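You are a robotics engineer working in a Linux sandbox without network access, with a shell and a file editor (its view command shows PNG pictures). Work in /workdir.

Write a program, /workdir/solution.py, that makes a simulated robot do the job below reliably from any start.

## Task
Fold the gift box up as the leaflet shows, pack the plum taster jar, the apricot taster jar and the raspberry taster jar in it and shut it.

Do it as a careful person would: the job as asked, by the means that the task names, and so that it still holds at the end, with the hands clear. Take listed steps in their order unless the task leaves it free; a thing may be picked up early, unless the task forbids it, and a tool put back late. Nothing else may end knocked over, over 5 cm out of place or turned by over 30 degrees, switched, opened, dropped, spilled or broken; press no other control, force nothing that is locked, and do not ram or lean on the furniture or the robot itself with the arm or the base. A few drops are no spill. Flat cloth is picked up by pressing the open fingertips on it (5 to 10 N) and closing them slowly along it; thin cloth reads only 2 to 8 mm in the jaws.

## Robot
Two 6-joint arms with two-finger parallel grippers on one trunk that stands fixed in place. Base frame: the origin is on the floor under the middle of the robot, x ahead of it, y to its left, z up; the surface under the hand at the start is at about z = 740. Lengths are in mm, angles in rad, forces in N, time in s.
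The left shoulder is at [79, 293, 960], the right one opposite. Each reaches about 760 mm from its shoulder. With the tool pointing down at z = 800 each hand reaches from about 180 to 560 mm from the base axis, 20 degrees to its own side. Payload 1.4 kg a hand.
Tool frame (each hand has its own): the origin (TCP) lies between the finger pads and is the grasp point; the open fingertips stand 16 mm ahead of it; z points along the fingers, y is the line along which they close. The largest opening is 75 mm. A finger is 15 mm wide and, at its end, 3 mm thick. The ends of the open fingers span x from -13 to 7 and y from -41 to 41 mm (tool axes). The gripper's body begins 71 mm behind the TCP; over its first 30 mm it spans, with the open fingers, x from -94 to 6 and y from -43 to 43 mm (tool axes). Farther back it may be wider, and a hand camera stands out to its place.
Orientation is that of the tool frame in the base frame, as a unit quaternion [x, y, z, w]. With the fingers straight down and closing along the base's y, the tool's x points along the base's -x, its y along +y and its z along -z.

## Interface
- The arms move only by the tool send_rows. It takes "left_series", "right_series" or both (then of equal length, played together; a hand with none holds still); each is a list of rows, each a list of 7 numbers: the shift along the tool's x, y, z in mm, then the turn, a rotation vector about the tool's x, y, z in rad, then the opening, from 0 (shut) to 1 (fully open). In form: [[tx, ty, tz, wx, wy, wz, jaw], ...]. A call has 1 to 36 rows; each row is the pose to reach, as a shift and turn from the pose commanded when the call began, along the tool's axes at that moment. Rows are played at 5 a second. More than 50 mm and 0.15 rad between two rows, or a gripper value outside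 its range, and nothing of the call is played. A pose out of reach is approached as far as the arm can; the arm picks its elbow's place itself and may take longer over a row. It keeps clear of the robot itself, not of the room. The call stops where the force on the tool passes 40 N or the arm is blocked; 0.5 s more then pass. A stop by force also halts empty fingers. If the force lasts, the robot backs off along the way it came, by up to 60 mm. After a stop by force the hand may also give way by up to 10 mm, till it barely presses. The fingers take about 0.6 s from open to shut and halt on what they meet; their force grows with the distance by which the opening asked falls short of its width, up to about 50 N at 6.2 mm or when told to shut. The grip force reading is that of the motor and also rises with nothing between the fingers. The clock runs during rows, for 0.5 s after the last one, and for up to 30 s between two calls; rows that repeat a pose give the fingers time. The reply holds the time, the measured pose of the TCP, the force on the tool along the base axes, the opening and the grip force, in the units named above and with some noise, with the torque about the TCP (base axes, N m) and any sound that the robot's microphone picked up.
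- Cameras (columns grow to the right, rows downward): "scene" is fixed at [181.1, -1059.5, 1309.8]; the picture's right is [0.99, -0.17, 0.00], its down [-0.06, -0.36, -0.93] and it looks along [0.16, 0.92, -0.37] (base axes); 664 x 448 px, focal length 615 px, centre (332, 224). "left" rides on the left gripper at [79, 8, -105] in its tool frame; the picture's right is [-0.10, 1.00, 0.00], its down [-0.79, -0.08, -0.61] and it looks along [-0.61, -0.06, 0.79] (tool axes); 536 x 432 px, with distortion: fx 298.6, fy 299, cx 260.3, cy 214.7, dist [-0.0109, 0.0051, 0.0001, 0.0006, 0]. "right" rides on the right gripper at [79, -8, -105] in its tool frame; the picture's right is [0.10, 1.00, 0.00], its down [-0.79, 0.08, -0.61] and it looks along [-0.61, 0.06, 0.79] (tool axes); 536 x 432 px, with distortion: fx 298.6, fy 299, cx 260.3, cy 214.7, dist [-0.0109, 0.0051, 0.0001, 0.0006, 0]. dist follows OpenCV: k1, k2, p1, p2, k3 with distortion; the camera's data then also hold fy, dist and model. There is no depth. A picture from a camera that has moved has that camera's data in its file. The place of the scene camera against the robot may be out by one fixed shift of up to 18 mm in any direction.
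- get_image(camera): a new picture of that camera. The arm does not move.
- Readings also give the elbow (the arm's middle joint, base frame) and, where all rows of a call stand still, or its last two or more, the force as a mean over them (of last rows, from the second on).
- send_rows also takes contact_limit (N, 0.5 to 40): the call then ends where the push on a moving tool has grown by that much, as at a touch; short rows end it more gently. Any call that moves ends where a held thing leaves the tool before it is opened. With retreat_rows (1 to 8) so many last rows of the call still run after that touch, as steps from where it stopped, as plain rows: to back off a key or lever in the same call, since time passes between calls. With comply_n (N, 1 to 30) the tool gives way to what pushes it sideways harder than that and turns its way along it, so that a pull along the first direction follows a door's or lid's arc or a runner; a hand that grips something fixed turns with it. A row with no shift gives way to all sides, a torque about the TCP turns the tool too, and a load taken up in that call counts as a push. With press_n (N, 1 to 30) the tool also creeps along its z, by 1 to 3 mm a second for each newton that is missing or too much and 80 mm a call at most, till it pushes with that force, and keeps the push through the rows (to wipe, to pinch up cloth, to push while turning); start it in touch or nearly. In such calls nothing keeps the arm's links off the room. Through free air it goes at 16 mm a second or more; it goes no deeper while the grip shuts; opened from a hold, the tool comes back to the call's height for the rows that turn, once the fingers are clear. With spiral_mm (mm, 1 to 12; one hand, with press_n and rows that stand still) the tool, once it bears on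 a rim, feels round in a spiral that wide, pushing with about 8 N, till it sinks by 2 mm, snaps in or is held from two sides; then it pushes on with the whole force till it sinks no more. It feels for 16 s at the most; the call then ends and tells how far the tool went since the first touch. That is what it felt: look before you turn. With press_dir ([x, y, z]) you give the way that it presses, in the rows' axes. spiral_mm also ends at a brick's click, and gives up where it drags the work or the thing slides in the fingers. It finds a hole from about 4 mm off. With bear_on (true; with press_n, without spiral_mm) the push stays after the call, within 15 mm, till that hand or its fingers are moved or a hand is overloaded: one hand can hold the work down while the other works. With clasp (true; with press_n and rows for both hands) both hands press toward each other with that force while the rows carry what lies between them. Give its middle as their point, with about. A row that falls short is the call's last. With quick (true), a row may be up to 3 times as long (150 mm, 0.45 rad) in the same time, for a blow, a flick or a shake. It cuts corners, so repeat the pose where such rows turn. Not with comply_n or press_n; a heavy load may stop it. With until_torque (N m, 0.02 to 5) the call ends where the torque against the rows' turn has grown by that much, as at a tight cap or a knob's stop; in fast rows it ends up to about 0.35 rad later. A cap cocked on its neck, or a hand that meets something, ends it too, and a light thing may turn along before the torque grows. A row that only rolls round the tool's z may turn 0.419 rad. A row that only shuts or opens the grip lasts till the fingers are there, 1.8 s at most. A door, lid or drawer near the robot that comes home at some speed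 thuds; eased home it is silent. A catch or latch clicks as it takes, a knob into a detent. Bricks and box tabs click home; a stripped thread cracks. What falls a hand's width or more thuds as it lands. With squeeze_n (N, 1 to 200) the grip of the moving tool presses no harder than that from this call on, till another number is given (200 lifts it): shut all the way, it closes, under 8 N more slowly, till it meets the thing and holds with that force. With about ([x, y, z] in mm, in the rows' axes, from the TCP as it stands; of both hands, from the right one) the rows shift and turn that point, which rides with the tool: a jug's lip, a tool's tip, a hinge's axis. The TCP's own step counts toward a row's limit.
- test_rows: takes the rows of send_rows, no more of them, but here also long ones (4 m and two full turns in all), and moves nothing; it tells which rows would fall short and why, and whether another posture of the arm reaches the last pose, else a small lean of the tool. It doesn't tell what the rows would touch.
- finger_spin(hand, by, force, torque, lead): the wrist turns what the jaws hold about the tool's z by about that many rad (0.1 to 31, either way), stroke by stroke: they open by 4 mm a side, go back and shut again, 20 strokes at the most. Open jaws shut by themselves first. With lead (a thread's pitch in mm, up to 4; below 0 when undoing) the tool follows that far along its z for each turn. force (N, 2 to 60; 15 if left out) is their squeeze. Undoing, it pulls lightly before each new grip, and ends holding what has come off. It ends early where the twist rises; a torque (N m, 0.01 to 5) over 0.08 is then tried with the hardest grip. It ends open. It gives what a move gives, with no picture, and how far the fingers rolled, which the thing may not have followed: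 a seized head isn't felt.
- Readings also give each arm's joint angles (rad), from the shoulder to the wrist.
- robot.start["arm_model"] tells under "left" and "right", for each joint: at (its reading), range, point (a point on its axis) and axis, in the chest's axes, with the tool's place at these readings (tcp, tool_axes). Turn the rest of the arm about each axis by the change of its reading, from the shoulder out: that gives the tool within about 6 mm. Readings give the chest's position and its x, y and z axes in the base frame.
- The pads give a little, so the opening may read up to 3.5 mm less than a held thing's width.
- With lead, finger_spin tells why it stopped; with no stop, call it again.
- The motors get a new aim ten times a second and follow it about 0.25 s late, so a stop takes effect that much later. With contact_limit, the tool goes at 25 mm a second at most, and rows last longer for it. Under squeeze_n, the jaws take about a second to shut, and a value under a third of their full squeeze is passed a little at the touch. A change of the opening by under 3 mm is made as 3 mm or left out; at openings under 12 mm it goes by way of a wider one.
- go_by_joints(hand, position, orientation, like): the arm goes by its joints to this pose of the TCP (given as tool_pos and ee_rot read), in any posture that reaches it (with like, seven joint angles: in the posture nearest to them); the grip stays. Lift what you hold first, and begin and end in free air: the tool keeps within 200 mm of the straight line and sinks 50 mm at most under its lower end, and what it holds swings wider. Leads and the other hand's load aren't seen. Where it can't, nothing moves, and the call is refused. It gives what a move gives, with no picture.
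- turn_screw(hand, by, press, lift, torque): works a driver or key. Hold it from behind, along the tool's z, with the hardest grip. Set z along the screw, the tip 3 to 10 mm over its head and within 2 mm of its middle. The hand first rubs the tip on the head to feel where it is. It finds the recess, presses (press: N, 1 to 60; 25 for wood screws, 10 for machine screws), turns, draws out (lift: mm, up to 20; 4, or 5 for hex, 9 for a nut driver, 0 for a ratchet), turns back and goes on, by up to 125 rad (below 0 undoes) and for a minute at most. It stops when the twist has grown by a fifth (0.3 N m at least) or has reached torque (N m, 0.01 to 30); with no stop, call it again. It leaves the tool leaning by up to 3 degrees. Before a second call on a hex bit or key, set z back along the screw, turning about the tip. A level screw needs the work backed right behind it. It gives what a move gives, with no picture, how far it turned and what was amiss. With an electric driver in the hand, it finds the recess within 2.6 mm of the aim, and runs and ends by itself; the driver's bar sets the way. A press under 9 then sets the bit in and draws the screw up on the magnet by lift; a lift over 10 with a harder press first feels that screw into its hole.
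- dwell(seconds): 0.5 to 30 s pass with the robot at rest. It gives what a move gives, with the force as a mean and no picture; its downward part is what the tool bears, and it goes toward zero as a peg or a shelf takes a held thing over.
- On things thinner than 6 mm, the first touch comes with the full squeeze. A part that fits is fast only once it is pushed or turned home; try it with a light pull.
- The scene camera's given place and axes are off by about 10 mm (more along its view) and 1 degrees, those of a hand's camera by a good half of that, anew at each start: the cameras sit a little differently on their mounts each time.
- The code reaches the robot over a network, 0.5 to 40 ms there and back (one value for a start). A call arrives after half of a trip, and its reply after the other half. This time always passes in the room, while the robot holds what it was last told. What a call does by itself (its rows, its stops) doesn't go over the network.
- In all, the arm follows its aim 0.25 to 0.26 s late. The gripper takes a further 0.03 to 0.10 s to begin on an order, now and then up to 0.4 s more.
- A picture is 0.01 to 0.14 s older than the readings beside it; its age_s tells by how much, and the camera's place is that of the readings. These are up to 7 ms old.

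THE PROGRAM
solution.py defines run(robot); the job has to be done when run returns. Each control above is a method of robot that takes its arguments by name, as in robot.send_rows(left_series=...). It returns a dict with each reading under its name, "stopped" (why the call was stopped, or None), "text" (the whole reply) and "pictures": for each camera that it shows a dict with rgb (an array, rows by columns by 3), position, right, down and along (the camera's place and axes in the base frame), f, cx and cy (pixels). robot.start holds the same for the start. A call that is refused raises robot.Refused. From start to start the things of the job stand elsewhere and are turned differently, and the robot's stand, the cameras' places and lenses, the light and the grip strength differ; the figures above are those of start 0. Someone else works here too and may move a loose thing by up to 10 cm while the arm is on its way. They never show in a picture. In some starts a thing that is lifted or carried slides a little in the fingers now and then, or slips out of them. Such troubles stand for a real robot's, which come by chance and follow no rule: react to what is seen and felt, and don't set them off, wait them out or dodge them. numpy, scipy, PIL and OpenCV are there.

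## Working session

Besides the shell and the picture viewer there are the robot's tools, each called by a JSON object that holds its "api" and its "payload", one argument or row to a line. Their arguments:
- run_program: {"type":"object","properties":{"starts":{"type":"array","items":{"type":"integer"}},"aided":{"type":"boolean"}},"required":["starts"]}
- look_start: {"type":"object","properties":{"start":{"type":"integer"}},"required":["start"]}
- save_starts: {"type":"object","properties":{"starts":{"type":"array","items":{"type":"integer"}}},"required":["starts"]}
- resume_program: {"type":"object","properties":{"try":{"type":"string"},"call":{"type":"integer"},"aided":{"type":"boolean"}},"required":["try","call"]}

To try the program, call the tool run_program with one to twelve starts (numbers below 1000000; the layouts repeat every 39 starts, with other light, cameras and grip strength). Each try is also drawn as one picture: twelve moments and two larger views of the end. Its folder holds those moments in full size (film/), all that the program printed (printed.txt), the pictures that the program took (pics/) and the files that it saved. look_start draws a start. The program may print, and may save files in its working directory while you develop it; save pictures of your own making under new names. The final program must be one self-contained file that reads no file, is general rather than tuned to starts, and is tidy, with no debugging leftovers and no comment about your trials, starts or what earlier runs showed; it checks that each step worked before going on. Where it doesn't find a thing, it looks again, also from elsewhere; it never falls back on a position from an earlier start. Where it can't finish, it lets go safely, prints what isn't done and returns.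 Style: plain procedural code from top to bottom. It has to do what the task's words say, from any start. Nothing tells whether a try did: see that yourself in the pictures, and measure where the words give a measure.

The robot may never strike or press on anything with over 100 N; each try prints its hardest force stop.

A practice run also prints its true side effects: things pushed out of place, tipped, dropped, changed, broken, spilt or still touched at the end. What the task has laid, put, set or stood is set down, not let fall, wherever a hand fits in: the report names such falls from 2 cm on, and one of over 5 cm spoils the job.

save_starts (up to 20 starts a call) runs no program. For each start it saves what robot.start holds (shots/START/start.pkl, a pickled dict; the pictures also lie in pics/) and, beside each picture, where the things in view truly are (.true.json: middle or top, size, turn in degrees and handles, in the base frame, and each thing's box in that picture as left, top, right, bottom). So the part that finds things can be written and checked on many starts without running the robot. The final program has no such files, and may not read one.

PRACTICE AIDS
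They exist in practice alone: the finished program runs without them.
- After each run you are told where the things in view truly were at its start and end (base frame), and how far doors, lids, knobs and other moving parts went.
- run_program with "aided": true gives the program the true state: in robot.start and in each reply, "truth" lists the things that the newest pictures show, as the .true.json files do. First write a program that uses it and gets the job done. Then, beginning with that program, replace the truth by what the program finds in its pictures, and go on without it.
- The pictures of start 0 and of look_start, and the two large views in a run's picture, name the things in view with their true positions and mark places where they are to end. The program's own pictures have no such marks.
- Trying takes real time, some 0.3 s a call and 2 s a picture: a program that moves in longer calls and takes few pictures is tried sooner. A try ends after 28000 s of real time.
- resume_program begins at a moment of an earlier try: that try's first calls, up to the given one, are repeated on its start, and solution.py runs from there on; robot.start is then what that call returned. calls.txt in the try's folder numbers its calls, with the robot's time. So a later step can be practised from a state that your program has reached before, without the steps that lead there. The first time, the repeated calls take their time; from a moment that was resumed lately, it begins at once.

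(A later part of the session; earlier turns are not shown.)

{"api": "run_program", "payload": {
  "starts": [40,41,50,64,58,39,43,45,48,49,51,53],
  "aided": true
}}

```text
start 40: the program ran to its end; ended at 833 s after 401 calls; force stops 0; side effects: none; picture: runs/088_start40/film.png
truly, at the start (base frame, mm): gift box middle [333.0, -15.0, 741.0], turned 19.0 degrees; plum taster jar middle [287.0, 446.0, 758.0], turned 143.0 degrees; gift box inside top [332.0, -11.0, 743.0], turned 19.0 degrees; apricot taster jar middle [366.0, 535.0, 758.0], turned 147.0 degrees; raspberry taster jar middle [297.0, -209.0, 758.0], turned 153.0 degrees; gift box back wall middle [306.0, 62.0, 741.0], turned to -0.0 degrees (shut 90.0, open 0.0); gift box left outer wall middle [214.0, -57.0, 741.0], turned to -0.0 degrees (shut 90.0, open 0.0); gift box left back ear middle [195.0, 21.0, 741.0], turned to 0.0 degrees (shut 90.0, open 0.0); gift box left wall top middle [185.0, -67.0, 741.0], turned to -0.0 degrees (shut 90.0, open 0.0); gift box front wall middle [360.0, -92.0, 741.0], turned to -0.0 degrees (shut 90.0, open 0.0); gift box left front ear middle [248.0, -130.0, 741.0], turned to -0.0 degrees (shut 90.0, open 0.0); gift box left inner wall middle [157.0, -77.0, 741.0], turned to -0.0 degrees (shut 90.0, open 0.0); gift box lid middle [280.0, 137.0, 741.0], turned to -0.0 degrees (shut 90.0, open 0.0); gift box left lid wing middle [178.0, 103.0, 741.0], turned to 0.0 degrees (shut 90.0, open 0.0); gift box tuck flap middle [254.0, 209.0, 741.0], turned to -0.0 degrees (shut 90.0, open 0.0); gift box right back ear middle [418.0, 100.0, 741.0], turned to 0.0 degrees (shut 90.0, open 0.0)
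truly, at the end (base frame, mm): gift box right wall top middle [415.0, -105.0, 796.0], turned to 94.0 degrees (shut 90.0, open 0.0); gift box right outer wall middle [415.0, -109.0, 769.0], turned to 89.5 degrees (shut 90.0, open 0.0); gift box right inner wall middle [415.0, -102.0, 769.0], turned to 85.3 degrees (shut 90.0, open 0.0); gift box right lid wing middle [416.0, -97.0, 774.0], turned to 89.9 degrees (shut 90.0, open 0.0); gift box left wall top middle [416.0, 85.0, 796.0], turned to 94.4 degrees (shut 90.0, open 0.0); gift box left outer wall middle [416.0, 88.0, 769.0], turned to 89.5 degrees (shut 90.0, open 0.0); gift box left inner wall middle [416.0, 81.0, 769.0], turned to 84.9 degrees (shut 90.0, open 0.0); gift box left lid wing middle [417.0, 77.0, 774.0], turned to 90.1 degrees (shut 90.0, open 0.0); gift box front wall middle [361.0, -10.0, 769.0], turned to 89.1 degrees (shut 90.0, open 0.0); gift box tuck flap middle [364.0, -10.0, 768.0], turned to 88.4 degrees (shut 90.0, open 0.0); gift box lid middle [416.0, -10.0, 794.0], turned to 91.2 degrees (shut 90.0, open 0.0); gift box back wall middle [469.0, -11.0, 769.0], turned to 91.4 degrees (shut 90.0, open 0.0)
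truly, parts that move: gift box back wall turns from 90 (shut) to 0 (open) degrees: -0 at the start, -0.1 to 150.1 on the way, 91.4 at the end; gift box left outer wall turns from 90 (shut) to 0 (open) degrees: -0 at the start, -0.2 to 90.5 on the way, 89.5 at the end; gift box left back ear turns from 90 (shut) to 0 (open) degrees: 0 at the start, -29.7 to 164.7 on the way, 89.5 at the end; gift box left wall top turns from 90 (shut) to 0 (open) degrees: -0 at the start, -0.1 to 99.1 on the way, 94.4 at the end; gift box front wall turns from 90 (shut) to 0 (open) degrees: -0 at the start, -0 to 152.5 on the way, 89.1 at the end; gift box left front ear turns from 90 (shut) to 0 (open) degrees: -0 at the start, -40.2 to 167 on the way, 89.5 at the end; gift box left inner wall turns from 90 (shut) to 0 (open) degrees: -0 at the start, -0.1 to 109.1 on the way, 84.9 at the end; gift box lid turns from 90 (shut) to 0 (open) degrees: -0 at the start, -6.3 to 91.2 on the way, 91.2 at the end

start 41: the program ran to its end; ended at 770 s after 397 calls; force stops 0; side effects: none; picture: runs/088_start41/film.png
truly, at the start (base frame, mm): gift box middle [417.0, -24.0, 741.0], turned -61.0 degrees; plum taster jar middle [490.0, 249.0, 758.0], turned -83.0 degrees; gift box inside top [420.0, -22.0, 743.0], turned -61.0 degrees; apricot taster jar middle [570.0, 197.0, 758.0], turned -153.0 degrees; raspberry taster jar middle [475.0, -300.0, 758.0], turned -170.0 degrees; gift box front wall middle [346.0, -64.0, 741.0], turned to 0.0 degrees (shut 90.0, open 0.0); gift box right front ear middle [405.0, -167.0, 741.0], turned to -0.0 degrees (shut 90.0, open 0.0); gift box right outer wall middle [479.0, -134.0, 741.0], turned to -0.0 degrees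 (shut 90.0, open 0.0); gift box left front ear middle [289.0, 39.0, 741.0], turned to -0.0 degrees (shut 90.0, open 0.0); gift box right wall top middle [494.0, -161.0, 741.0], turned to 0.0 degrees (shut 90.0, open 0.0); gift box right inner wall middle [509.0, -187.0, 741.0], turned to 0.0 degrees (shut 90.0, open 0.0); gift box left outer wall middle [355.0, 85.0, 741.0], turned to -0.0 degrees (shut 90.0, open 0.0); gift box back wall middle [488.0, 16.0, 741.0], turned to -0.0 degrees (shut 90.0, open 0.0); gift box right back ear middle [545.0, -88.0, 741.0], turned to 0.0 degrees (shut 90.0, open 0.0); gift box left wall top middle [340.0, 112.0, 741.0], turned to 0.0 degrees (shut 90.0, open 0.0); gift box left inner wall middle [325.0, 139.0, 741.0], turned to 0.0 degrees (shut 90.0, open 0.0)
truly, at the end (base frame, mm): gift box middle [406.0, -15.0, 741.0], turned -90.0 degrees; plum taster jar middle [586.0, 417.0, 758.0], turned -61.0 degrees; gift box inside top [410.0, -15.0, 743.0], turned -90.0 degrees; apricot taster jar middle [425.0, -18.0, 761.0], turned -143.0 degrees; raspberry taster jar middle [387.0, -52.0, 761.0], turned -176.0 degrees; gift box right wall top middle [406.0, -110.0, 796.0], turned to 93.3 degrees (shut 90.0, open 0.0); gift box right lid wing middle [461.0, -122.0, 850.0], turned to 0.3 degrees (shut 90.0, open 0.0); gift box right outer wall middle [406.0, -113.0, 769.0], turned to 89.5 degrees (shut 90.0, open 0.0); gift box right inner wall middle [406.0, -106.0, 769.0], turned to 85.9 degrees (shut 90.0, open 0.0); gift box left lid wing middle [462.0, 92.0, 850.0], turned to 0.5 degrees (shut 90.0, open 0.0); gift box left wall top middle [406.0, 80.0, 796.0], turned to 93.7 degrees (shut 90.0, open 0.0); gift box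 left outer wall middle [406.0, 84.0, 769.0], turned to 89.5 degrees (shut 90.0, open 0.0); gift box left inner wall middle [406.0, 76.0, 769.0], turned to 85.6 degrees (shut 90.0, open 0.0); gift box left back ear middle [437.0, 80.0, 768.0], turned to 89.5 degrees (shut 90.0, open 0.0); gift box tuck flap middle [459.0, -15.0, 925.0], turned to 12.1 degrees (shut 90.0, open 0.0); gift box front wall middle [352.0, -15.0, 769.0], turned to 90.1 degrees (shut 90.0, open 0.0)
truly, parts that move: gift box front wall turns from 90 (shut) to 0 (open) degrees: 0 at the start, 0 to 150.3 on the way, 90.1 at the end; gift box right front ear turns from 90 (shut) to 0 (open) degrees: -0 at the start, -32.6 to 168.6 on the way, 89.5 at the end; gift box right outer wall turns from 90 (shut) to 0 (open) degrees: -0 at the start, -0.1 to 90.7 on the way, 89.5 at the end; gift box left front ear turns from 90 (shut) to 0 (open) degrees: -0 at the start, -32.6 to 169.9 on the way, 89.5 at the end; gift box right wall top turns from 90 (shut) to 0 (open) degrees: 0 at the start, 0 to 95 on the way, 93.3 at the end; gift box right inner wall turns from 90 (shut) to 0 (open) degrees: 0 at the start, 0 to 110.4 on the way, 85.9 at the end; gift box left outer wall turns from 90 (shut) to 0 (open) degrees: -0 at the start, -0.3 to 90.4 on the way, 89.5 at the end; gift box back wall turns from 90 (shut) to 0 (open) degrees: -0 at the start, -0.1 to 149.1 on the way, 89.3 at the end

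start 50: the program ran to its end; ended at 851 s after 425 calls; force stops 0; side effects: none; picture: runs/088_start50/film.png
truly, at the start (base frame, mm): gift box middle [385.0, 103.0, 741.0], turned 63.0 degrees; plum taster jar middle [352.0, 360.0, 758.0], turned 180.0 degrees; gift box inside top [381.0, 105.0, 743.0], turned 63.0 degrees; apricot taster jar middle [446.0, 369.0, 758.0], turned 5.0 degrees; raspberry taster jar middle [352.0, -202.0, 758.0], turned -145.0 degrees; gift box left inner wall middle [301.0, -65.0, 741.0], turned to 0.0 degrees (shut 90.0, open 0.0); gift box left wall top middle [315.0, -38.0, 741.0], turned to 0.0 degrees (shut 90.0, open 0.0); gift box left outer wall middle [329.0, -10.0, 741.0], turned to -0.0 degrees (shut 90.0, open 0.0); gift box left back ear middle [260.0, 33.0, 741.0], turned to 0.0 degrees (shut 90.0, open 0.0); gift box left front ear middle [404.0, -39.0, 741.0], turned to -0.0 degrees (shut 90.0, open 0.0); gift box left lid wing middle [192.0, 79.0, 741.0], turned to 0.0 degrees (shut 90.0, open 0.0); gift box right lid wing middle [288.0, 271.0, 741.0], turned to 0.0 degrees (shut 90.0, open 0.0); gift box back wall middle [312.0, 139.0, 741.0], turned to -0.0 degrees (shut 90.0, open 0.0); gift box right back ear middle [366.0, 245.0, 741.0], turned to 0.0 degrees (shut 90.0, open 0.0); gift box front wall middle [458.0, 67.0, 741.0], turned to 0.0 degrees (shut 90.0, open 0.0); gift box lid middle [241.0, 175.0, 741.0], turned to -0.0 degrees (shut 90.0, open 0.0)
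truly, at the end (base frame, mm): gift box right wall top middle [420.0, -111.0, 796.0], turned to 93.7 degrees (shut 90.0, open 0.0); gift box right outer wall middle [420.0, -115.0, 769.0], turned to 89.5 degrees (shut 90.0, open 0.0); gift box right inner wall middle [420.0, -108.0, 769.0], turned to 85.5 degrees (shut 90.0, open 0.0); gift box right lid wing middle [420.0, -103.0, 774.0], turned to 89.8 degrees (shut 90.0, open 0.0); gift box left wall top middle [419.0, 79.0, 796.0], turned to 94.4 degrees (shut 90.0, open 0.0); gift box left outer wall middle [419.0, 82.0, 769.0], turned to 89.5 degrees (shut 90.0, open 0.0); gift box left inner wall middle [419.0, 75.0, 769.0], turned to 84.8 degrees (shut 90.0, open 0.0); gift box left lid wing middle [419.0, 71.0, 774.0], turned to 89.8 degrees (shut 90.0, open 0.0); gift box front wall middle [365.0, -16.0, 769.0], turned to 89.1 degrees (shut 90.0, open 0.0); gift box tuck flap middle [368.0, -16.0, 768.0], turned to 88.4 degrees (shut 90.0, open 0.0); gift box lid middle [419.0, -16.0, 794.0], turned to 91.1 degrees (shut 90.0, open 0.0); gift box back wall middle [473.0, -16.0, 769.0], turned to 91.4 degrees (shut 90.0, open 0.0)
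truly, parts that move: gift box left inner wall turns from 90 (shut) to 0 (open) degrees: 0 at the start, 0 to 110 on the way, 84.8 at the end; gift box left wall top turns from 90 (shut) to 0 (open) degrees: 0 at the start, -0.3 to 99.1 on the way, 94.4 at the end; gift box left outer wall turns from 90 (shut) to 0 (open) degrees: -0 at the start, -0.2 to 90.4 on the way, 89.5 at the end; gift box left back ear turns from 90 (shut) to 0 (open) degrees: 0 at the start, -29.5 to 161.7 on the way, 89.5 at the end; gift box left front ear turns from 90 (shut) to 0 (open) degrees: -0 at the start, -40.9 to 170.5 on the way, 89.5 at the end; gift box left lid wing turns from 90 (shut) to 0 (open) degrees: 0 at the start, -1.2 to 172 on the way, 89.8 at the end; gift box right lid wing turns from 90 (shut) to 0 (open) degrees: 0 at the start, -1.3 to 172 on the way, 89.8 at the end; gift box back wall turns from 90 (shut) to 0 (open) degrees: -0 at the start, -0.1 to 150 on the way, 91.4 at the end

start 64: the program ran to its end; ended at 872 s after 418 calls; force stops 0; side effects: none; picture: runs/088_start64/film.png
truly, at the start (base frame, mm): gift box middle [298.0, 156.0, 741.0], turned 150.0 degrees; plum taster jar middle [318.0, 306.0, 758.0], turned 161.0 degrees; gift box inside top [296.0, 152.0, 743.0], turned 150.0 degrees; apricot taster jar middle [486.0, 361.0, 758.0], turned 150.0 degrees; raspberry taster jar middle [453.0, -220.0, 758.0], turned -23.0 degrees; gift box front wall middle [338.0, 226.0, 741.0], turned to 0.0 degrees (shut 90.0, open 0.0); gift box lid middle [218.0, 15.0, 741.0], turned to -0.0 degrees (shut 90.0, open 0.0); gift box right front ear middle [235.0, 284.0, 741.0], turned to -0.0 degrees (shut 90.0, open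 0.0); gift box back wall middle [258.0, 85.0, 741.0], turned to -0.0 degrees (shut 90.0, open 0.0); gift box left lid wing middle [311.0, -38.0, 741.0], turned to 0.0 degrees (shut 90.0, open 0.0); gift box left back ear middle [362.0, 28.0, 741.0], turned to 0.0 degrees (shut 90.0, open 0.0); gift box tuck flap middle [181.0, -51.0, 741.0], turned to -0.0 degrees (shut 90.0, open 0.0); gift box right outer wall middle [188.0, 218.0, 741.0], turned to -0.0 degrees (shut 90.0, open 0.0); gift box right wall top middle [162.0, 233.0, 741.0], turned to -0.0 degrees (shut 90.0, open 0.0); gift box left outer wall middle [408.0, 94.0, 741.0], turned to -0.0 degrees (shut 90.0, open 0.0); gift box left front ear middle [441.0, 167.0, 741.0], turned to -0.0 degrees (shut 90.0, open 0.0)
truly, at the end (base frame, mm): gift box middle [410.0, -20.0, 741.0], turned -91.0 degrees; gift box right wall top middle [408.0, -115.0, 796.0], turned to 93.3 degrees (shut 90.0, open 0.0); gift box right outer wall middle [408.0, -119.0, 769.0], turned to 89.5 degrees (shut 90.0, open 0.0); gift box right inner wall middle [408.0, -112.0, 769.0], turned to 85.9 degrees (shut 90.0, open 0.0); gift box right lid wing middle [408.0, -107.0, 774.0], turned to 89.8 degrees (shut 90.0, open 0.0); gift box left wall top middle [412.0, 75.0, 796.0], turned to 93.5 degrees (shut 90.0, open 0.0); gift box left outer wall middle [412.0, 78.0, 769.0], turned to 89.5 degrees (shut 90.0, open 0.0); gift box left inner wall middle [412.0, 71.0, 769.0], turned to 85.7 degrees (shut 90.0, open 0.0); gift box left lid wing middle [412.0, 67.0, 774.0], turned to 90.0 degrees (shut 90.0, open 0.0); gift box front wall middle [355.0, -19.0, 769.0], turned to 89.1 degrees (shut 90.0, open 0.0); gift box tuck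 flap middle [358.0, -19.0, 768.0], turned to 88.4 degrees (shut 90.0, open 0.0); gift box lid middle [410.0, -20.0, 794.0], turned to 91.2 degrees (shut 90.0, open 0.0); gift box back wall middle [463.0, -21.0, 769.0], turned to 91.4 degrees (shut 90.0, open 0.0)
truly, parts that move: gift box front wall turns from 90 (shut) to 0 (open) degrees: 0 at the start, 0 to 150.1 on the way, 89.1 at the end; gift box lid turns from 90 (shut) to 0 (open) degrees: -0 at the start, -7.5 to 91.2 on the way, 91.2 at the end; gift box right front ear turns from 90 (shut) to 0 (open) degrees: -0 at the start, -32.5 to 170.5 on the way, 89.4 at the end; gift box back wall turns from 90 (shut) to 0 (open) degrees: -0 at the start, -0.2 to 149.2 on the way, 91.4 at the end; gift box left lid wing turns from 90 (shut) to 0 (open) degrees: 0 at the start, 0 to 172 on the way, 90 at the end; gift box left back ear turns from 90 (shut) to 0 (open) degrees: 0 at the start, -27.8 to 164.9 on the way, 89.5 at the end; gift box tuck flap turns from 90 (shut) to 0 (open) degrees: -0 at the start, -0 to 133.5 on the way, 88.4 at the end; gift box right outer wall turns from 90 (shut) to 0 (open) degrees: -0 at the start, -0.2 to 90.5 on the way, 89.5 at the end

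start 58: the program ran to its end; ended at 843 s after 408 calls; force stops 0; side effects: none; picture: runs/088_start58/film.png
truly, at the start (base frame, mm): gift box middle [471.0, 159.0, 741.0], turned -104.0 degrees; plum taster jar middle [439.0, 356.0, 758.0], turned 5.0 degrees; gift box inside top [475.0, 158.0, 743.0], turned -104.0 degrees; apricot taster jar middle [630.0, 378.0, 758.0], turned -137.0 degrees; raspberry taster jar middle [529.0, -187.0, 758.0], turned 27.0 degrees; gift box right front ear middle [364.0, 64.0, 741.0], turned to -0.0 degrees (shut 90.0, open 0.0); gift box right inner wall middle [425.0, -23.0, 741.0], turned to 0.0 degrees (shut 90.0, open 0.0); gift box right wall top middle [432.0, 7.0, 741.0], turned to 0.0 degrees (shut 90.0, open 0.0); gift box right outer wall middle [440.0, 36.0, 741.0], turned to -0.0 degrees (shut 90.0, open 0.0); gift box front wall middle [393.0, 179.0, 741.0], turned to 0.0 degrees (shut 90.0, open 0.0); gift box left front ear middle [423.0, 293.0, 741.0], turned to -0.0 degrees (shut 90.0, open 0.0); gift box right back ear middle [519.0, 24.0, 741.0], turned to 0.0 degrees (shut 90.0, open 0.0); gift box left outer wall middle [503.0, 281.0, 741.0], turned to -0.0 degrees (shut 90.0, open 0.0); gift box left wall top middle [510.0, 310.0, 741.0], turned to 0.0 degrees (shut 90.0, open 0.0); gift box left inner wall middle [518.0, 340.0, 741.0], turned to 0.0 degrees (shut 90.0, open 0.0); gift box back wall middle [550.0, 138.0, 741.0], turned to -0.0 degrees (shut 90.0, open 0.0)
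truly, at the end (base frame, mm): gift box middle [411.0, -12.0, 741.0], turned -91.0 degrees; gift box right wall top middle [409.0, -107.0, 796.0], turned to 93.3 degrees (shut 90.0, open 0.0); gift box right outer wall middle [409.0, -110.0, 769.0], turned to 89.5 degrees (shut 90.0, open 0.0); gift box right inner wall middle [409.0, -103.0, 769.0], turned to 86.0 degrees (shut 90.0, open 0.0); gift box right lid wing middle [410.0, -99.0, 774.0], turned to 89.4 degrees (shut 90.0, open 0.0); gift box left wall top middle [412.0, 84.0, 796.0], turned to 94.4 degrees (shut 90.0, open 0.0); gift box left outer wall middle [412.0, 87.0, 769.0], turned to 89.5 degrees (shut 90.0, open 0.0); gift box left inner wall middle [412.0, 80.0, 769.0], turned to 84.8 degrees (shut 90.0, open 0.0); gift box left lid wing middle [412.0, 76.0, 774.0], turned to 89.5 degrees (shut 90.0, open 0.0); gift box front wall middle [356.0, -11.0, 769.0], turned to 89.1 degrees (shut 90.0, open 0.0); gift box tuck flap middle [359.0, -11.0, 768.0], turned to 88.4 degrees (shut 90.0, open 0.0); gift box lid middle [411.0, -12.0, 794.0], turned to 91.2 degrees (shut 90.0, open 0.0); gift box back wall middle [464.0, -12.0, 769.0], turned to 91.3 degrees (shut 90.0, open 0.0)
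truly, parts that move: gift box right front ear turns from 90 (shut) to 0 (open) degrees: -0 at the start, -55.8 to 170.3 on the way, 89.5 at the end; gift box right inner wall turns from 90 (shut) to 0 (open) degrees: 0 at the start, -0.2 to 110.4 on the way, 86 at the end; gift box right wall top turns from 90 (shut) to 0 (open) degrees: 0 at the start, 0 to 95 on the way, 93.3 at the end; gift box right outer wall turns from 90 (shut) to 0 (open) degrees: -0 at the start, -0.2 to 90.4 on the way, 89.5 at the end; gift box front wall turns from 90 (shut) to 0 (open) degrees: 0 at the start, 0 to 157.1 on the way, 89.1 at the end; gift box left front ear turns from 90 (shut) to 0 (open) degrees: -0 at the start, -55.8 to 170.8 on the way, 89.5 at the end; gift box right back ear turns from 90 (shut) to 0 (open) degrees: 0 at the start, -29.5 to 163 on the way, 89.5 at the end; gift box left outer wall turns from 90 (shut) to 0 (open) degrees: -0 at the start, -0.2 to 90.4 on the way, 89.5 at the end

start 39: the program ran to its end; ended at 869 s after 432 calls; force stops 0; side effects: none; picture: runs/088_start39/film.png
truly, at the start (base frame, mm): gift box middle [316.0, -24.0, 741.0], turned -96.0 degrees; plum taster jar middle [383.0, 301.0, 758.0], turned 151.0 degrees; gift box inside top [320.0, -24.0, 743.0], turned -96.0 degrees; apricot taster jar middle [292.0, 261.0, 758.0], turned 42.0 degrees; raspberry taster jar middle [445.0, -259.0, 758.0], turned -2.0 degrees; gift box left inner wall middle [336.0, 163.0, 741.0], turned to 0.0 degrees (shut 90.0, open 0.0); gift box left wall top middle [333.0, 132.0, 741.0], turned to 0.0 degrees (shut 90.0, open 0.0); gift box left outer wall middle [330.0, 102.0, 741.0], turned to -0.0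 degrees (shut 90.0, open 0.0); gift box left front ear middle [249.0, 103.0, 741.0], turned to -0.0 degrees (shut 90.0, open 0.0); gift box right front ear middle [224.0, -133.0, 741.0], turned to -0.0 degrees (shut 90.0, open 0.0); gift box front wall middle [235.0, -15.0, 741.0], turned to 0.0 degrees (shut 90.0, open 0.0); gift box left back ear middle [409.0, 86.0, 741.0], turned to 0.0 degrees (shut 90.0, open 0.0); gift box right outer wall middle [303.0, -149.0, 741.0], turned to -0.0 degrees (shut 90.0, open 0.0); gift box right wall top middle [299.0, -179.0, 741.0], turned to 0.0 degrees (shut 90.0, open 0.0); gift box right inner wall middle [296.0, -210.0, 741.0], turned to 0.0 degrees (shut 90.0, open 0.0); gift box right back ear middle [383.0, -150.0, 741.0], turned to 0.0 degrees (shut 90.0, open 0.0)
truly, at the end (base frame, mm): gift box right wall top middle [418.0, -107.0, 796.0], turned to 93.6 degrees (shut 90.0, open 0.0); gift box right outer wall middle [418.0, -110.0, 769.0], turned to 89.5 degrees (shut 90.0, open 0.0); gift box left wall top middle [417.0, 83.0, 796.0], turned to 93.6 degrees (shut 90.0, open 0.0); gift box right inner wall middle [418.0, -103.0, 769.0], turned to 85.6 degrees (shut 90.0, open 0.0); gift box right lid wing middle [419.0, -99.0, 774.0], turned to 89.7 degrees (shut 90.0, open 0.0); gift box left outer wall middle [417.0, 87.0, 769.0], turned to 89.5 degrees (shut 90.0, open 0.0); gift box left lid wing middle [418.0, 75.0, 774.0], turned to 89.7 degrees (shut 90.0, open 0.0); gift box front wall middle [363.0, -12.0, 769.0], turned to 89.1 degrees (shut 90.0, open 0.0); gift box tuck flap middle [366.0, -12.0, 768.0], turned to 88.4 degrees (shut 90.0, open 0.0); gift box lid middle [418.0, -12.0, 794.0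], turned to 91.2 degrees (shut 90.0, open 0.0); gift box back wall middle [471.0, -12.0, 769.0], turned to 91.3 degrees (shut 90.0, open 0.0)
truly, parts that move: gift box left inner wall turns from 90 (shut) to 0 (open) degrees: 0 at the start, -0.1 to 106.7 on the way, 85.7 at the end; gift box left wall top turns from 90 (shut) to 0 (open) degrees: 0 at the start, 0 to 98.7 on the way, 93.6 at the end; gift box left outer wall turns from 90 (shut) to 0 (open) degrees: -0 at the start, -0.2 to 90.4 on the way, 89.5 at the end; gift box left front ear turns from 90 (shut) to 0 (open) degrees: -0 at the start, -37.4 to 168.9 on the way, 89.5 at the end; gift box right front ear turns from 90 (shut) to 0 (open) degrees: -0 at the start, -37.4 to 171.6 on the way, 89.4 at the end; gift box front wall turns from 90 (shut) to 0 (open) degrees: 0 at the start, 0 to 151.6 on the way, 89.1 at the end; gift box left back ear turns from 90 (shut) to 0 (open) degrees: 0 at the start, -27.5 to 163.3 on the way, 89.5 at the end; gift box right outer wall turns from 90 (shut) to 0 (open) degrees: -0 at the start, -0.2 to 90.8 on the way, 89.5 at the end

start 43: the program ran to its end; ended at 842 s after 410 calls; force stops 0; side effects: none; picture: runs/088_start43/film.png
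truly, at the start (base frame, mm): gift box middle [390.0, -98.0, 741.0], turned -77.0 degrees; plum taster jar middle [454.0, 348.0, 758.0], turned 112.0 degrees; gift box inside top [394.0, -97.0, 743.0], turned -77.0 degrees; apricot taster jar middle [548.0, 247.0, 758.0], turned 110.0 degrees; raspberry taster jar middle [674.0, -299.0, 758.0], turned 85.0 degrees; gift box left inner wall middle [347.0, 84.0, 741.0], turned to 0.0 degrees (shut 90.0, open 0.0); gift box left wall top middle [354.0, 54.0, 741.0], turned to 0.0 degrees (shut 90.0, open 0.0); gift box front wall middle [311.0, -117.0, 741.0], turned to 0.0 degrees (shut 90.0, open 0.0); gift box left outer wall middle [361.0, 24.0, 741.0], turned to -0.0 degrees (shut 90.0, open 0.0); gift box left front ear middle [284.0, -1.0, 741.0], turned to -0.0 degrees (shut 90.0, open 0.0); gift box right front ear middle [339.0, -232.0, 741.0], turned to -0.0 degrees (shut 90.0, open 0.0); gift box left back ear middle [441.0, 35.0, 741.0], turned to 0.0 degrees (shut 90.0, open 0.0); gift box right outer wall middle [419.0, -221.0, 741.0], turned to -0.0 degrees (shut 90.0, open 0.0); gift box back wall middle [469.0, -80.0, 741.0], turned to -0.0 degrees (shut 90.0, open 0.0); gift box right wall top middle [426.0, -251.0, 741.0], turned to 0.0 degrees (shut 90.0, open 0.0); gift box right inner wall middle [433.0, -280.0, 741.0], turned to 0.0 degrees (shut 90.0, open 0.0)
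truly, at the end (base frame, mm): gift box middle [415.0, -22.0, 741.0], turned -88.0 degrees; gift box right wall top middle [419.0, -117.0, 796.0], turned to 94.2 degrees (shut 90.0, open 0.0); gift box right outer wall middle [419.0, -120.0, 769.0], turned to 89.5 degrees (shut 90.0, open 0.0); gift box left wall top middle [411.0, 73.0, 796.0], turned to 94.4 degrees (shut 90.0, open 0.0); gift box right inner wall middle [419.0, -113.0, 769.0], turned to 85.1 degrees (shut 90.0, open 0.0); gift box right lid wing middle [419.0, -109.0, 774.0], turned to 89.7 degrees (shut 90.0, open 0.0); gift box left outer wall middle [410.0, 77.0, 769.0], turned to 89.5 degrees (shut 90.0, open 0.0); gift box left inner wall middle [411.0, 70.0, 769.0], turned to 84.8 degrees (shut 90.0, open 0.0); gift box left lid wing middle [411.0, 65.0, 774.0], turned to 90.1 degrees (shut 90.0, open 0.0); gift box front wall middle [360.0, -24.0, 769.0], turned to 89.1 degrees (shut 90.0, open 0.0); gift box tuck flap middle [363.0, -24.0, 768.0], turned to 88.4 degrees (shut 90.0, open 0.0); gift box lid middle [415.0, -22.0, 794.0], turned to 91.1 degrees (shut 90.0, open 0.0); gift box back wall middle [468.0, -19.0, 769.0], turned to 91.4 degrees (shut 90.0, open 0.0)
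truly, parts that move: gift box left inner wall turns from 90 (shut) to 0 (open) degrees: 0 at the start, 0 to 107 on the way, 84.8 at the end; gift box left wall top turns from 90 (shut) to 0 (open) degrees: 0 at the start, -0.1 to 99.1 on the way, 94.4 at the end; gift box front wall turns from 90 (shut) to 0 (open) degrees: 0 at the start, 0 to 151 on the way, 89.1 at the end; gift box left outer wall turns from 90 (shut) to 0 (open) degrees: -0 at the start, -0.2 to 90.4 on the way, 89.5 at the end; gift box left front ear turns from 90 (shut) to 0 (open) degrees: -0 at the start, -35.1 to 169.9 on the way, 89.5 at the end; gift box right front ear turns from 90 (shut) to 0 (open) degrees: -0 at the start, -35.1 to 170.6 on the way, 89.5 at the end; gift box left back ear turns from 90 (shut) to 0 (open) degrees: 0 at the start, -33.4 to 165.2 on the way, 89.5 at the end; gift box right outer wall turns from 90 (shut) to 0 (open) degrees: -0 at the start, -0.2 to 90.8 on the way, 89.5 at the end

start 45: the program ran to its end; ended at 870 s after 419 calls; force stops 0; side effects: none; picture: runs/088_start45/film.png
truly, at the start (base frame, mm): gift box middle [481.0, -29.0, 741.0], turned -117.0 degrees; plum taster jar middle [627.0, 166.0, 758.0], turned -158.0 degrees; gift box inside top [484.0, -30.0, 743.0], turned -117.0 degrees; apricot taster jar middle [533.0, 279.0, 758.0], turned -100.0 degrees; raspberry taster jar middle [410.0, -346.0, 758.0], turned 3.0 degrees; gift box right front ear middle [355.0, -97.0, 741.0], turned to -0.0 degrees (shut 90.0, open 0.0); gift box right inner wall middle [394.0, -195.0, 741.0], turned to 0.0 degrees (shut 90.0, open 0.0); gift box right wall top middle [408.0, -168.0, 741.0], turned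 to 0.0 degrees (shut 90.0, open 0.0); gift box right outer wall middle [423.0, -140.0, 741.0], turned to -0.0 degrees (shut 90.0, open 0.0); gift box front wall middle [409.0, 9.0, 741.0], turned to 0.0 degrees (shut 90.0, open 0.0); gift box right back ear middle [497.0, -171.0, 741.0], turned to 0.0 degrees (shut 90.0, open 0.0); gift box back wall middle [553.0, -66.0, 741.0], turned to -0.0 degrees (shut 90.0, open 0.0); gift box right lid wing middle [575.0, -198.0, 741.0], turned to 0.0 degrees (shut 90.0, open 0.0); gift box left front ear middle [464.0, 114.0, 741.0], turned to -0.0 degrees (shut 90.0, open 0.0); gift box lid middle [624.0, -103.0, 741.0], turned to -0.0 degrees (shut 90.0, open 0.0); gift box left outer wall middle [539.0, 83.0, 741.0], turned to -0.0 degrees (shut 90.0, open 0.0)
truly, at the end (base frame, mm): gift box right wall top middle [413.0, -107.0, 796.0], turned to 93.8 degrees (shut 90.0, open 0.0); gift box right outer wall middle [413.0, -110.0, 769.0], turned to 89.5 degrees (shut 90.0, open 0.0); gift box right inner wall middle [414.0, -103.0, 769.0], turned to 85.4 degrees (shut 90.0, open 0.0); gift box right lid wing middle [414.0, -99.0, 774.0], turned to 89.8 degrees (shut 90.0, open 0.0); gift box left wall top middle [419.0, 84.0, 796.0], turned to 94.0 degrees (shut 90.0, open 0.0); gift box left outer wall middle [419.0, 87.0, 769.0], turned to 89.5 degrees (shut 90.0, open 0.0); gift box left lid wing middle [419.0, 76.0, 774.0], turned to 89.6 degrees (shut 90.0, open 0.0); gift box front wall middle [362.0, -10.0, 769.0], turned to 89.1 degrees (shut 90.0, open 0.0); gift box tuck flap middle [365.0, -10.0, 768.0], turned to 88.3 degrees (shut 90.0, open 0.0); gift box lid middle [417.0, -12.0, 794.0], turned to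 91.2 degrees (shut 90.0, open 0.0); gift box back wall middle [470.0, -13.0, 769.0], turned to 91.3 degrees (shut 90.0, open 0.0)
truly, parts that move: gift box right front ear turns from 90 (shut) to 0 (open) degrees: -0 at the start, -35.8 to 167.5 on the way, 89.5 at the end; gift box right inner wall turns from 90 (shut) to 0 (open) degrees: 0 at the start, -0.1 to 110.9 on the way, 85.4 at the end; gift box right wall top turns from 90 (shut) to 0 (open) degrees: 0 at the start, -0.1 to 94.9 on the way, 93.8 at the end; gift box right outer wall turns from 90 (shut) to 0 (open) degrees: -0 at the start, -0.4 to 90.8 on the way, 89.5 at the end; gift box front wall turns from 90 (shut) to 0 (open) degrees: 0 at the start, 0 to 151.2 on the way, 89.1 at the end; gift box right back ear turns from 90 (shut) to 0 (open) degrees: 0 at the start, -25.3 to 163 on the way, 89.5 at the end; gift box back wall turns from 90 (shut) to 0 (open) degrees: -0 at the start, -0.1 to 148.3 on the way, 91.3 at the end; gift box right lid wing turns from 90 (shut) to 0 (open) degrees: 0 at the start, -0.6 to 172 on the way, 89.8 at the end

start 48: the program ran to its end; ended at 862 s after 418 calls; force stops 0; side effects: none; picture: runs/088_start48/film.png
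truly, at the start (base frame, mm): gift box middle [428.0, -73.0, 741.0], turned -88.0 degrees; plum taster jar middle [388.0, 314.0, 758.0], turned -90.0 degrees; gift box inside top [432.0, -73.0, 743.0], turned -88.0 degrees; apricot taster jar middle [622.0, 114.0, 758.0], turned -164.0 degrees; raspberry taster jar middle [583.0, -256.0, 758.0], turned -119.0 degrees; gift box front wall middle [347.0, -75.0, 741.0], turned to 0.0 degrees (shut 90.0, open 0.0); gift box left front ear middle [344.0, 43.0, 741.0], turned to -0.0 degrees (shut 90.0, open 0.0); gift box right front ear middle [351.0, -194.0, 741.0], turned to -0.0 degrees (shut 90.0, open 0.0); gift box left inner wall middle [422.0, 114.0, 741.0], turned to 0.0 degrees (shut 90.0, open 0.0); gift box left wall top middle [423.0, 84.0, 741.0], turned to 0.0 degrees (shut 90.0, open 0.0); gift box left outer wall middle [424.0, 53.0, 741.0], turned to -0.0 degrees (shut 90.0, open 0.0); gift box right outer wall middle [432.0, -199.0, 741.0], turned to -0.0 degrees (shut 90.0, open 0.0); gift box right wall top middle [432.0, -230.0, 741.0], turned to 0.0 degrees (shut 90.0, open 0.0); gift box right inner wall middle [433.0, -260.0, 741.0], turned to 0.0 degrees (shut 90.0, open 0.0); gift box left back ear middle [504.0, 48.0, 741.0], turned to 0.0 degrees (shut 90.0, open 0.0); gift box back wall middle [509.0, -71.0, 741.0], turned to -0.0 degrees (shut 90.0, open 0.0)
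truly, at the end (base frame, mm): gift box right wall top middle [416.0, -104.0, 796.0], turned to 93.6 degrees (shut 90.0, open 0.0); gift box right outer wall middle [416.0, -107.0, 769.0], turned to 89.5 degrees (shut 90.0, open 0.0); gift box right inner wall middle [416.0, -100.0, 769.0], turned to 85.7 degrees (shut 90.0, open 0.0); gift box right lid wing middle [416.0, -96.0, 774.0], turned to 89.7 degrees (shut 90.0, open 0.0); gift box left wall top middle [417.0, 86.0, 796.0], turned to 93.6 degrees (shut 90.0, open 0.0); gift box left outer wall middle [417.0, 90.0, 769.0], turned to 89.5 degrees (shut 90.0, open 0.0); gift box left lid wing middle [417.0, 78.0, 774.0], turned to 90.0 degrees (shut 90.0, open 0.0); gift box front wall middle [362.0, -9.0, 769.0], turned to 89.1 degrees (shut 90.0, open 0.0); gift box tuck flap middle [365.0, -9.0, 768.0], turned to 88.4 degrees (shut 90.0, open 0.0); gift box lid middle [417.0, -9.0, 794.0], turned to 91.2 degrees (shut 90.0, open 0.0); gift box back wall middle [470.0, -9.0, 769.0], turned to 91.3 degrees (shut 90.0, open 0.0)
truly, parts that move: gift box front wall turns from 90 (shut) to 0 (open) degrees: 0 at the start, 0 to 151.9 on the way, 89.1 at the end; gift box left front ear turns from 90 (shut) to 0 (open) degrees: -0 at the start, -38.2 to 169.6 on the way, 89.5 at the end; gift box right front ear turns from 90 (shut) to 0 (open) degrees: -0 at the start, -38.2 to 169.3 on the way, 89.5 at the end; gift box left inner wall turns from 90 (shut) to 0 (open) degrees: 0 at the start, -0.1 to 111 on the way, 85.7 at the end; gift box left wall top turns from 90 (shut) to 0 (open) degrees: 0 at the start, 0 to 99.2 on the way, 93.6 at the end; gift box left outer wall turns from 90 (shut) to 0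 (open) degrees: -0 at the start, -0.4 to 90.4 on the way, 89.5 at the end; gift box right outer wall turns from 90 (shut) to 0 (open) degrees: -0 at the start, -0.2 to 90.8 on the way, 89.5 at the end; gift box right wall top turns from 90 (shut) to 0 (open) degrees: 0 at the start, 0 to 94.9 on the way, 93.6 at the end

start 49: the program ran to its end; ended at 886 s after 456 calls; force stops 0; side effects: none; picture: runs/088_start49/film.png
truly, at the start (base frame, mm): gift box middle [369.0, -13.0, 741.0], turned -93.0 degrees; plum taster jar middle [291.0, 211.0, 758.0], turned 40.0 degrees; gift box inside top [373.0, -13.0, 743.0], turned -93.0 degrees; apricot taster jar middle [475.0, 266.0, 758.0], turned 54.0 degrees; raspberry taster jar middle [398.0, -356.0, 758.0], turned 122.0 degrees; gift box left inner wall middle [381.0, 174.0, 741.0], turned to 0.0 degrees (shut 90.0, open 0.0); gift box right front ear middle [282.0, -126.0, 741.0], turned to -0.0 degrees (shut 90.0, open 0.0); gift box left wall top middle [379.0, 144.0, 741.0], turned to 0.0 degrees (shut 90.0, open 0.0); gift box right outer wall middle [362.0, -138.0, 741.0], turned to -0.0 degrees (shut 90.0, open 0.0); gift box right wall top middle [360.0, -169.0, 741.0], turned to 0.0 degrees (shut 90.0, open 0.0); gift box left outer wall middle [377.0, 113.0, 741.0], turned to -0.0 degrees (shut 90.0, open 0.0); gift box right inner wall middle [358.0, -199.0, 741.0], turned to 0.0 degrees (shut 90.0, open 0.0); gift box left front ear middle [297.0, 111.0, 741.0], turned to -0.0 degrees (shut 90.0, open 0.0); gift box front wall middle [288.0, -8.0, 741.0], turned to 0.0 degrees (shut 90.0, open 0.0); gift box right back ear middle [442.0, -136.0, 741.0], turned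 to 0.0 degrees (shut 90.0, open 0.0); gift box left back ear middle [457.0, 101.0, 741.0], turned to 0.0 degrees (shut 90.0, open 0.0)
truly, at the end (base frame, mm): gift box middle [434.0, -23.0, 741.0], turned -88.0 degrees; gift box right wall top middle [436.0, -118.0, 797.0], turned to 89.3 degrees (shut 90.0, open 0.0); gift box right outer wall middle [436.0, -122.0, 769.0], turned to 89.5 degrees (shut 90.0, open 0.0); gift box right inner wall middle [436.0, -115.0, 770.0], turned to 90.0 degrees (shut 90.0, open 0.0); gift box right lid wing middle [436.0, -110.0, 774.0], turned to 89.8 degrees (shut 90.0, open 0.0); gift box left wall top middle [431.0, 72.0, 796.0], turned to 93.8 degrees (shut 90.0, open 0.0); gift box left outer wall middle [431.0, 75.0, 769.0], turned to 89.5 degrees (shut 90.0, open 0.0); gift box left inner wall middle [431.0, 68.0, 769.0], turned to 85.4 degrees (shut 90.0, open 0.0); gift box left lid wing middle [431.0, 64.0, 774.0], turned to 89.6 degrees (shut 90.0, open 0.0); gift box front wall middle [379.0, -25.0, 769.0], turned to 89.1 degrees (shut 90.0, open 0.0); gift box tuck flap middle [382.0, -25.0, 768.0], turned to 88.4 degrees (shut 90.0, open 0.0); gift box lid middle [434.0, -23.0, 794.0], turned to 91.2 degrees (shut 90.0, open 0.0); gift box back wall middle [487.0, -22.0, 769.0], turned to 91.3 degrees (shut 90.0, open 0.0)
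truly, parts that move: gift box left inner wall turns from 90 (shut) to 0 (open) degrees: 0 at the start, 0 to 100.4 on the way, 85.4 at the end; gift box right front ear turns from 90 (shut) to 0 (open) degrees: -0 at the start, -35.2 to 171.2 on the way, 89.5 at the end; gift box left wall top turns from 90 (shut) to 0 (open) degrees: 0 at the start, -0.1 to 98.6 on the way, 93.8 at the end; gift box right outer wall turns from 90 (shut) to 0 (open) degrees: -0 at the start, -0.1 to 90.4 on the way, 89.5 at the end; gift box right wall top turns from 90 (shut) to 0 (open) degrees: 0 at the start, 0 to 89.7 on the way, 89.3 at the end; gift box left outer wall turns from 90 (shut) to 0 (open) degrees: -0 at the start, -0.1 to 90.1 on the way, 89.5 at the end; gift box right inner wall turns from 90 (shut) to 0 (open) degrees: 0 at the start, 0 to 111.1 on the way, 90 at the end; gift box left front ear turns from 90 (shut) to 0 (open) degrees: -0 at the start, -35.2 to 168.4 on the way, 89.5 at the end

start 51: the program ran to its end; ended at 852 s after 409 calls; force stops 0; side effects: none; picture: runs/088_start51/film.png
truly, at the start (base frame, mm): gift box middle [565.0, -59.0, 741.0], turned 115.0 degrees; plum taster jar middle [461.0, 290.0, 758.0], turned -110.0 degrees; gift box inside top [562.0, -61.0, 743.0], turned 115.0 degrees; apricot taster jar middle [370.0, 122.0, 758.0], turned -99.0 degrees; raspberry taster jar middle [526.0, -329.0, 758.0], turned -25.0 degrees; gift box tuck flap middle [349.0, -159.0, 741.0], turned to -0.0 degrees (shut 90.0, open 0.0); gift box right lid wing middle [373.0, -30.0, 741.0], turned to 0.0 degrees (shut 90.0, open 0.0); gift box lid middle [419.0, -127.0, 741.0], turned to -0.0 degrees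 (shut 90.0, open 0.0); gift box right inner wall middle [487.0, 111.0, 741.0], turned to 0.0 degrees (shut 90.0, open 0.0); gift box right wall top middle [499.0, 83.0, 741.0], turned to 0.0 degrees (shut 90.0, open 0.0); gift box back wall middle [491.0, -94.0, 741.0], turned to -0.0 degrees (shut 90.0, open 0.0); gift box left lid wing middle [463.0, -225.0, 741.0], turned to 0.0 degrees (shut 90.0, open 0.0); gift box right back ear middle [443.0, 15.0, 741.0], turned to 0.0 degrees (shut 90.0, open 0.0); gift box right outer wall middle [512.0, 55.0, 741.0], turned to -0.0 degrees (shut 90.0, open 0.0); gift box left back ear middle [542.0, -201.0, 741.0], turned to 0.0 degrees (shut 90.0, open 0.0); gift box right front ear middle [588.0, 82.0, 741.0], turned to -0.0 degrees (shut 90.0, open 0.0)
truly, at the end (base frame, mm): gift box right wall top middle [414.0, -108.0, 796.0], turned to 93.3 degrees (shut 90.0, open 0.0); gift box right outer wall middle [414.0, -112.0, 769.0], turned to 89.5 degrees (shut 90.0, open 0.0); gift box right inner wall middle [414.0, -104.0, 769.0], turned to 86.0 degrees (shut 90.0, open 0.0); gift box right lid wing middle [414.0, -100.0, 774.0], turned to 90.1 degrees (shut 90.0, open 0.0); gift box left wall top middle [413.0, 82.0, 796.0], turned to 94.4 degrees (shut 90.0, open 0.0); gift box left outer wall middle [413.0, 86.0, 769.0], turned to 89.5 degrees (shut 90.0, open 0.0); gift box left inner wall middle [413.0, 78.0, 769.0], turned to 84.8 degrees (shut 90.0, open 0.0); gift box left lid wing middle [414.0, 74.0, 774.0], turned to 89.9 degrees (shut 90.0, open 0.0); gift box front wall middle [359.0, -13.0, 769.0], turned to 89.1 degrees (shut 90.0, open 0.0); gift box tuck flap middle [362.0, -13.0, 768.0], turned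 to 88.4 degrees (shut 90.0, open 0.0); gift box lid middle [414.0, -13.0, 794.0], turned to 91.2 degrees (shut 90.0, open 0.0); gift box back wall middle [467.0, -13.0, 769.0], turned to 91.4 degrees (shut 90.0, open 0.0)
truly, parts that move: gift box tuck flap turns from 90 (shut) to 0 (open) degrees: -0 at the start, -0.1 to 133 on the way, 88.4 at the end; gift box right lid wing turns from 90 (shut) to 0 (open) degrees: 0 at the start, -1.5 to 172 on the way, 90.1 at the end; gift box lid turns from 90 (shut) to 0 (open) degrees: -0 at the start, -6 to 91.2 on the way, 91.2 at the end; gift box right inner wall turns from 90 (shut) to 0 (open) degrees: 0 at the start, 0 to 110.8 on the way, 86 at the end; gift box right wall top turns from 90 (shut) to 0 (open) degrees: 0 at the start, 0 to 95 on the way, 93.3 at the end; gift box back wall turns from 90 (shut) to 0 (open) degrees: -0 at the start, -0 to 150.2 on the way, 91.4 at the end; gift box left lid wing turns from 90 (shut) to 0 (open) degrees: 0 at the start, 0 to 171.8 on the way, 89.9 at the end; gift box right back ear turns from 90 (shut) to 0 (open) degrees: 0 at the start, -30.3 to 163.4 on the way, 89.5 at the end

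start 53: the program ran to its end; ended at 833 s after 404 calls; force stops 1, the hardest at 40 N; side effects: none; picture: runs/088_start53/film.png
truly, at the start (base frame, mm): gift box middle [453.0, 107.0, 741.0], turned 33.0 degrees; plum taster jar middle [437.0, 495.0, 758.0], turned 97.0 degrees; gift box inside top [450.0, 111.0, 743.0], turned 33.0 degrees; apricot taster jar middle [659.0, 343.0, 758.0], turned -78.0 degrees; raspberry taster jar middle [436.0, -190.0, 758.0], turned -112.0 degrees; gift box left inner wall middle [296.0, 4.0, 741.0], turned to 0.0 degrees (shut 90.0, open 0.0); gift box left wall top middle [322.0, 21.0, 741.0], turned to 0.0 degrees (shut 90.0, open 0.0); gift box left outer wall middle [347.0, 38.0, 741.0], turned to -0.0 degrees (shut 90.0, open 0.0); gift box left front ear middle [398.0, -25.0, 741.0], turned to -0.0 degrees (shut 90.0, open 0.0); gift box tuck flap middle [322.0, 306.0, 741.0], turned to -0.0 degrees (shut 90.0, open 0.0); gift box lid middle [364.0, 242.0, 741.0], turned to -0.0 degrees (shut 90.0, open 0.0); gift box left lid wing middle [274.0, 184.0, 741.0], turned to 0.0 degrees (shut 90.0, open 0.0); gift box left back ear middle [309.0, 109.0, 741.0], turned to 0.0 degrees (shut 90.0, open 0.0); gift box back wall middle [408.0, 176.0, 741.0], turned to -0.0 degrees (shut 90.0, open 0.0); gift box right lid wing middle [453.0, 302.0, 741.0], turned to 0.0 degrees (shut 90.0, open 0.0); gift box front wall middle [497.0, 40.0, 741.0], turned to 0.0 degrees (shut 90.0, open 0.0)
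truly, at the end (base frame, mm): gift box middle [432.0, -15.0, 741.0], turned -90.0 degrees; gift box right wall top middle [433.0, -110.0, 796.0], turned to 94.2 degrees (shut 90.0, open 0.0); gift box right outer wall middle [433.0, -114.0, 769.0], turned to 89.5 degrees (shut 90.0, open 0.0); gift box right inner wall middle [433.0, -107.0, 769.0], turned to 85.0 degrees (shut 90.0, open 0.0); gift box right lid wing middle [433.0, -102.0, 774.0], turned to 90.0 degrees (shut 90.0, open 0.0); gift box left wall top middle [432.0, 80.0, 796.0], turned to 94.1 degrees (shut 90.0, open 0.0); gift box left outer wall middle [432.0, 83.0, 769.0], turned to 89.5 degrees (shut 90.0, open 0.0); gift box left inner wall middle [432.0, 76.0, 769.0], turned to 85.1 degrees (shut 90.0, open 0.0); gift box left lid wing middle [432.0, 72.0, 774.0], turned to 90.0 degrees (shut 90.0, open 0.0); gift box front wall middle [378.0, -16.0, 769.0], turned to 89.1 degrees (shut 90.0, open 0.0); gift box tuck flap middle [381.0, -16.0, 768.0], turned to 88.4 degrees (shut 90.0, open 0.0); gift box lid middle [433.0, -15.0, 794.0], turned to 91.2 degrees (shut 90.0, open 0.0); gift box back wall middle [486.0, -15.0, 769.0], turned to 91.4 degrees (shut 90.0, open 0.0)
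truly, parts that move: gift box left inner wall turns from 90 (shut) to 0 (open) degrees: 0 at the start, -0.1 to 109.6 on the way, 85.1 at the end; gift box left wall top turns from 90 (shut) to 0 (open) degrees: 0 at the start, -0.8 to 99.2 on the way, 94.1 at the end; gift box left outer wall turns from 90 (shut) to 0 (open) degrees: -0 at the start, -0.1 to 90.4 on the way, 89.5 at the end; gift box left front ear turns from 90 (shut) to 0 (open) degrees: -0 at the start, -31.1 to 167.4 on the way, 89.5 at the end; gift box tuck flap turns from 90 (shut) to 0 (open) degrees: -0 at the start, -0 to 128.8 on the way, 88.4 at the end; gift box lid turns from 90 (shut) to 0 (open) degrees: -0 at the start, -6.4 to 91.2 on the way, 91.2 at the end; gift box left lid wing turns from 90 (shut) to 0 (open) degrees: 0 at the start, 0 to 172 on the way, 90 at the end; gift box left back ear turns from 90 (shut) to 0 (open) degrees: 0 at the start, -30.2 to 163.8 on the way, 89.5 at the end
```

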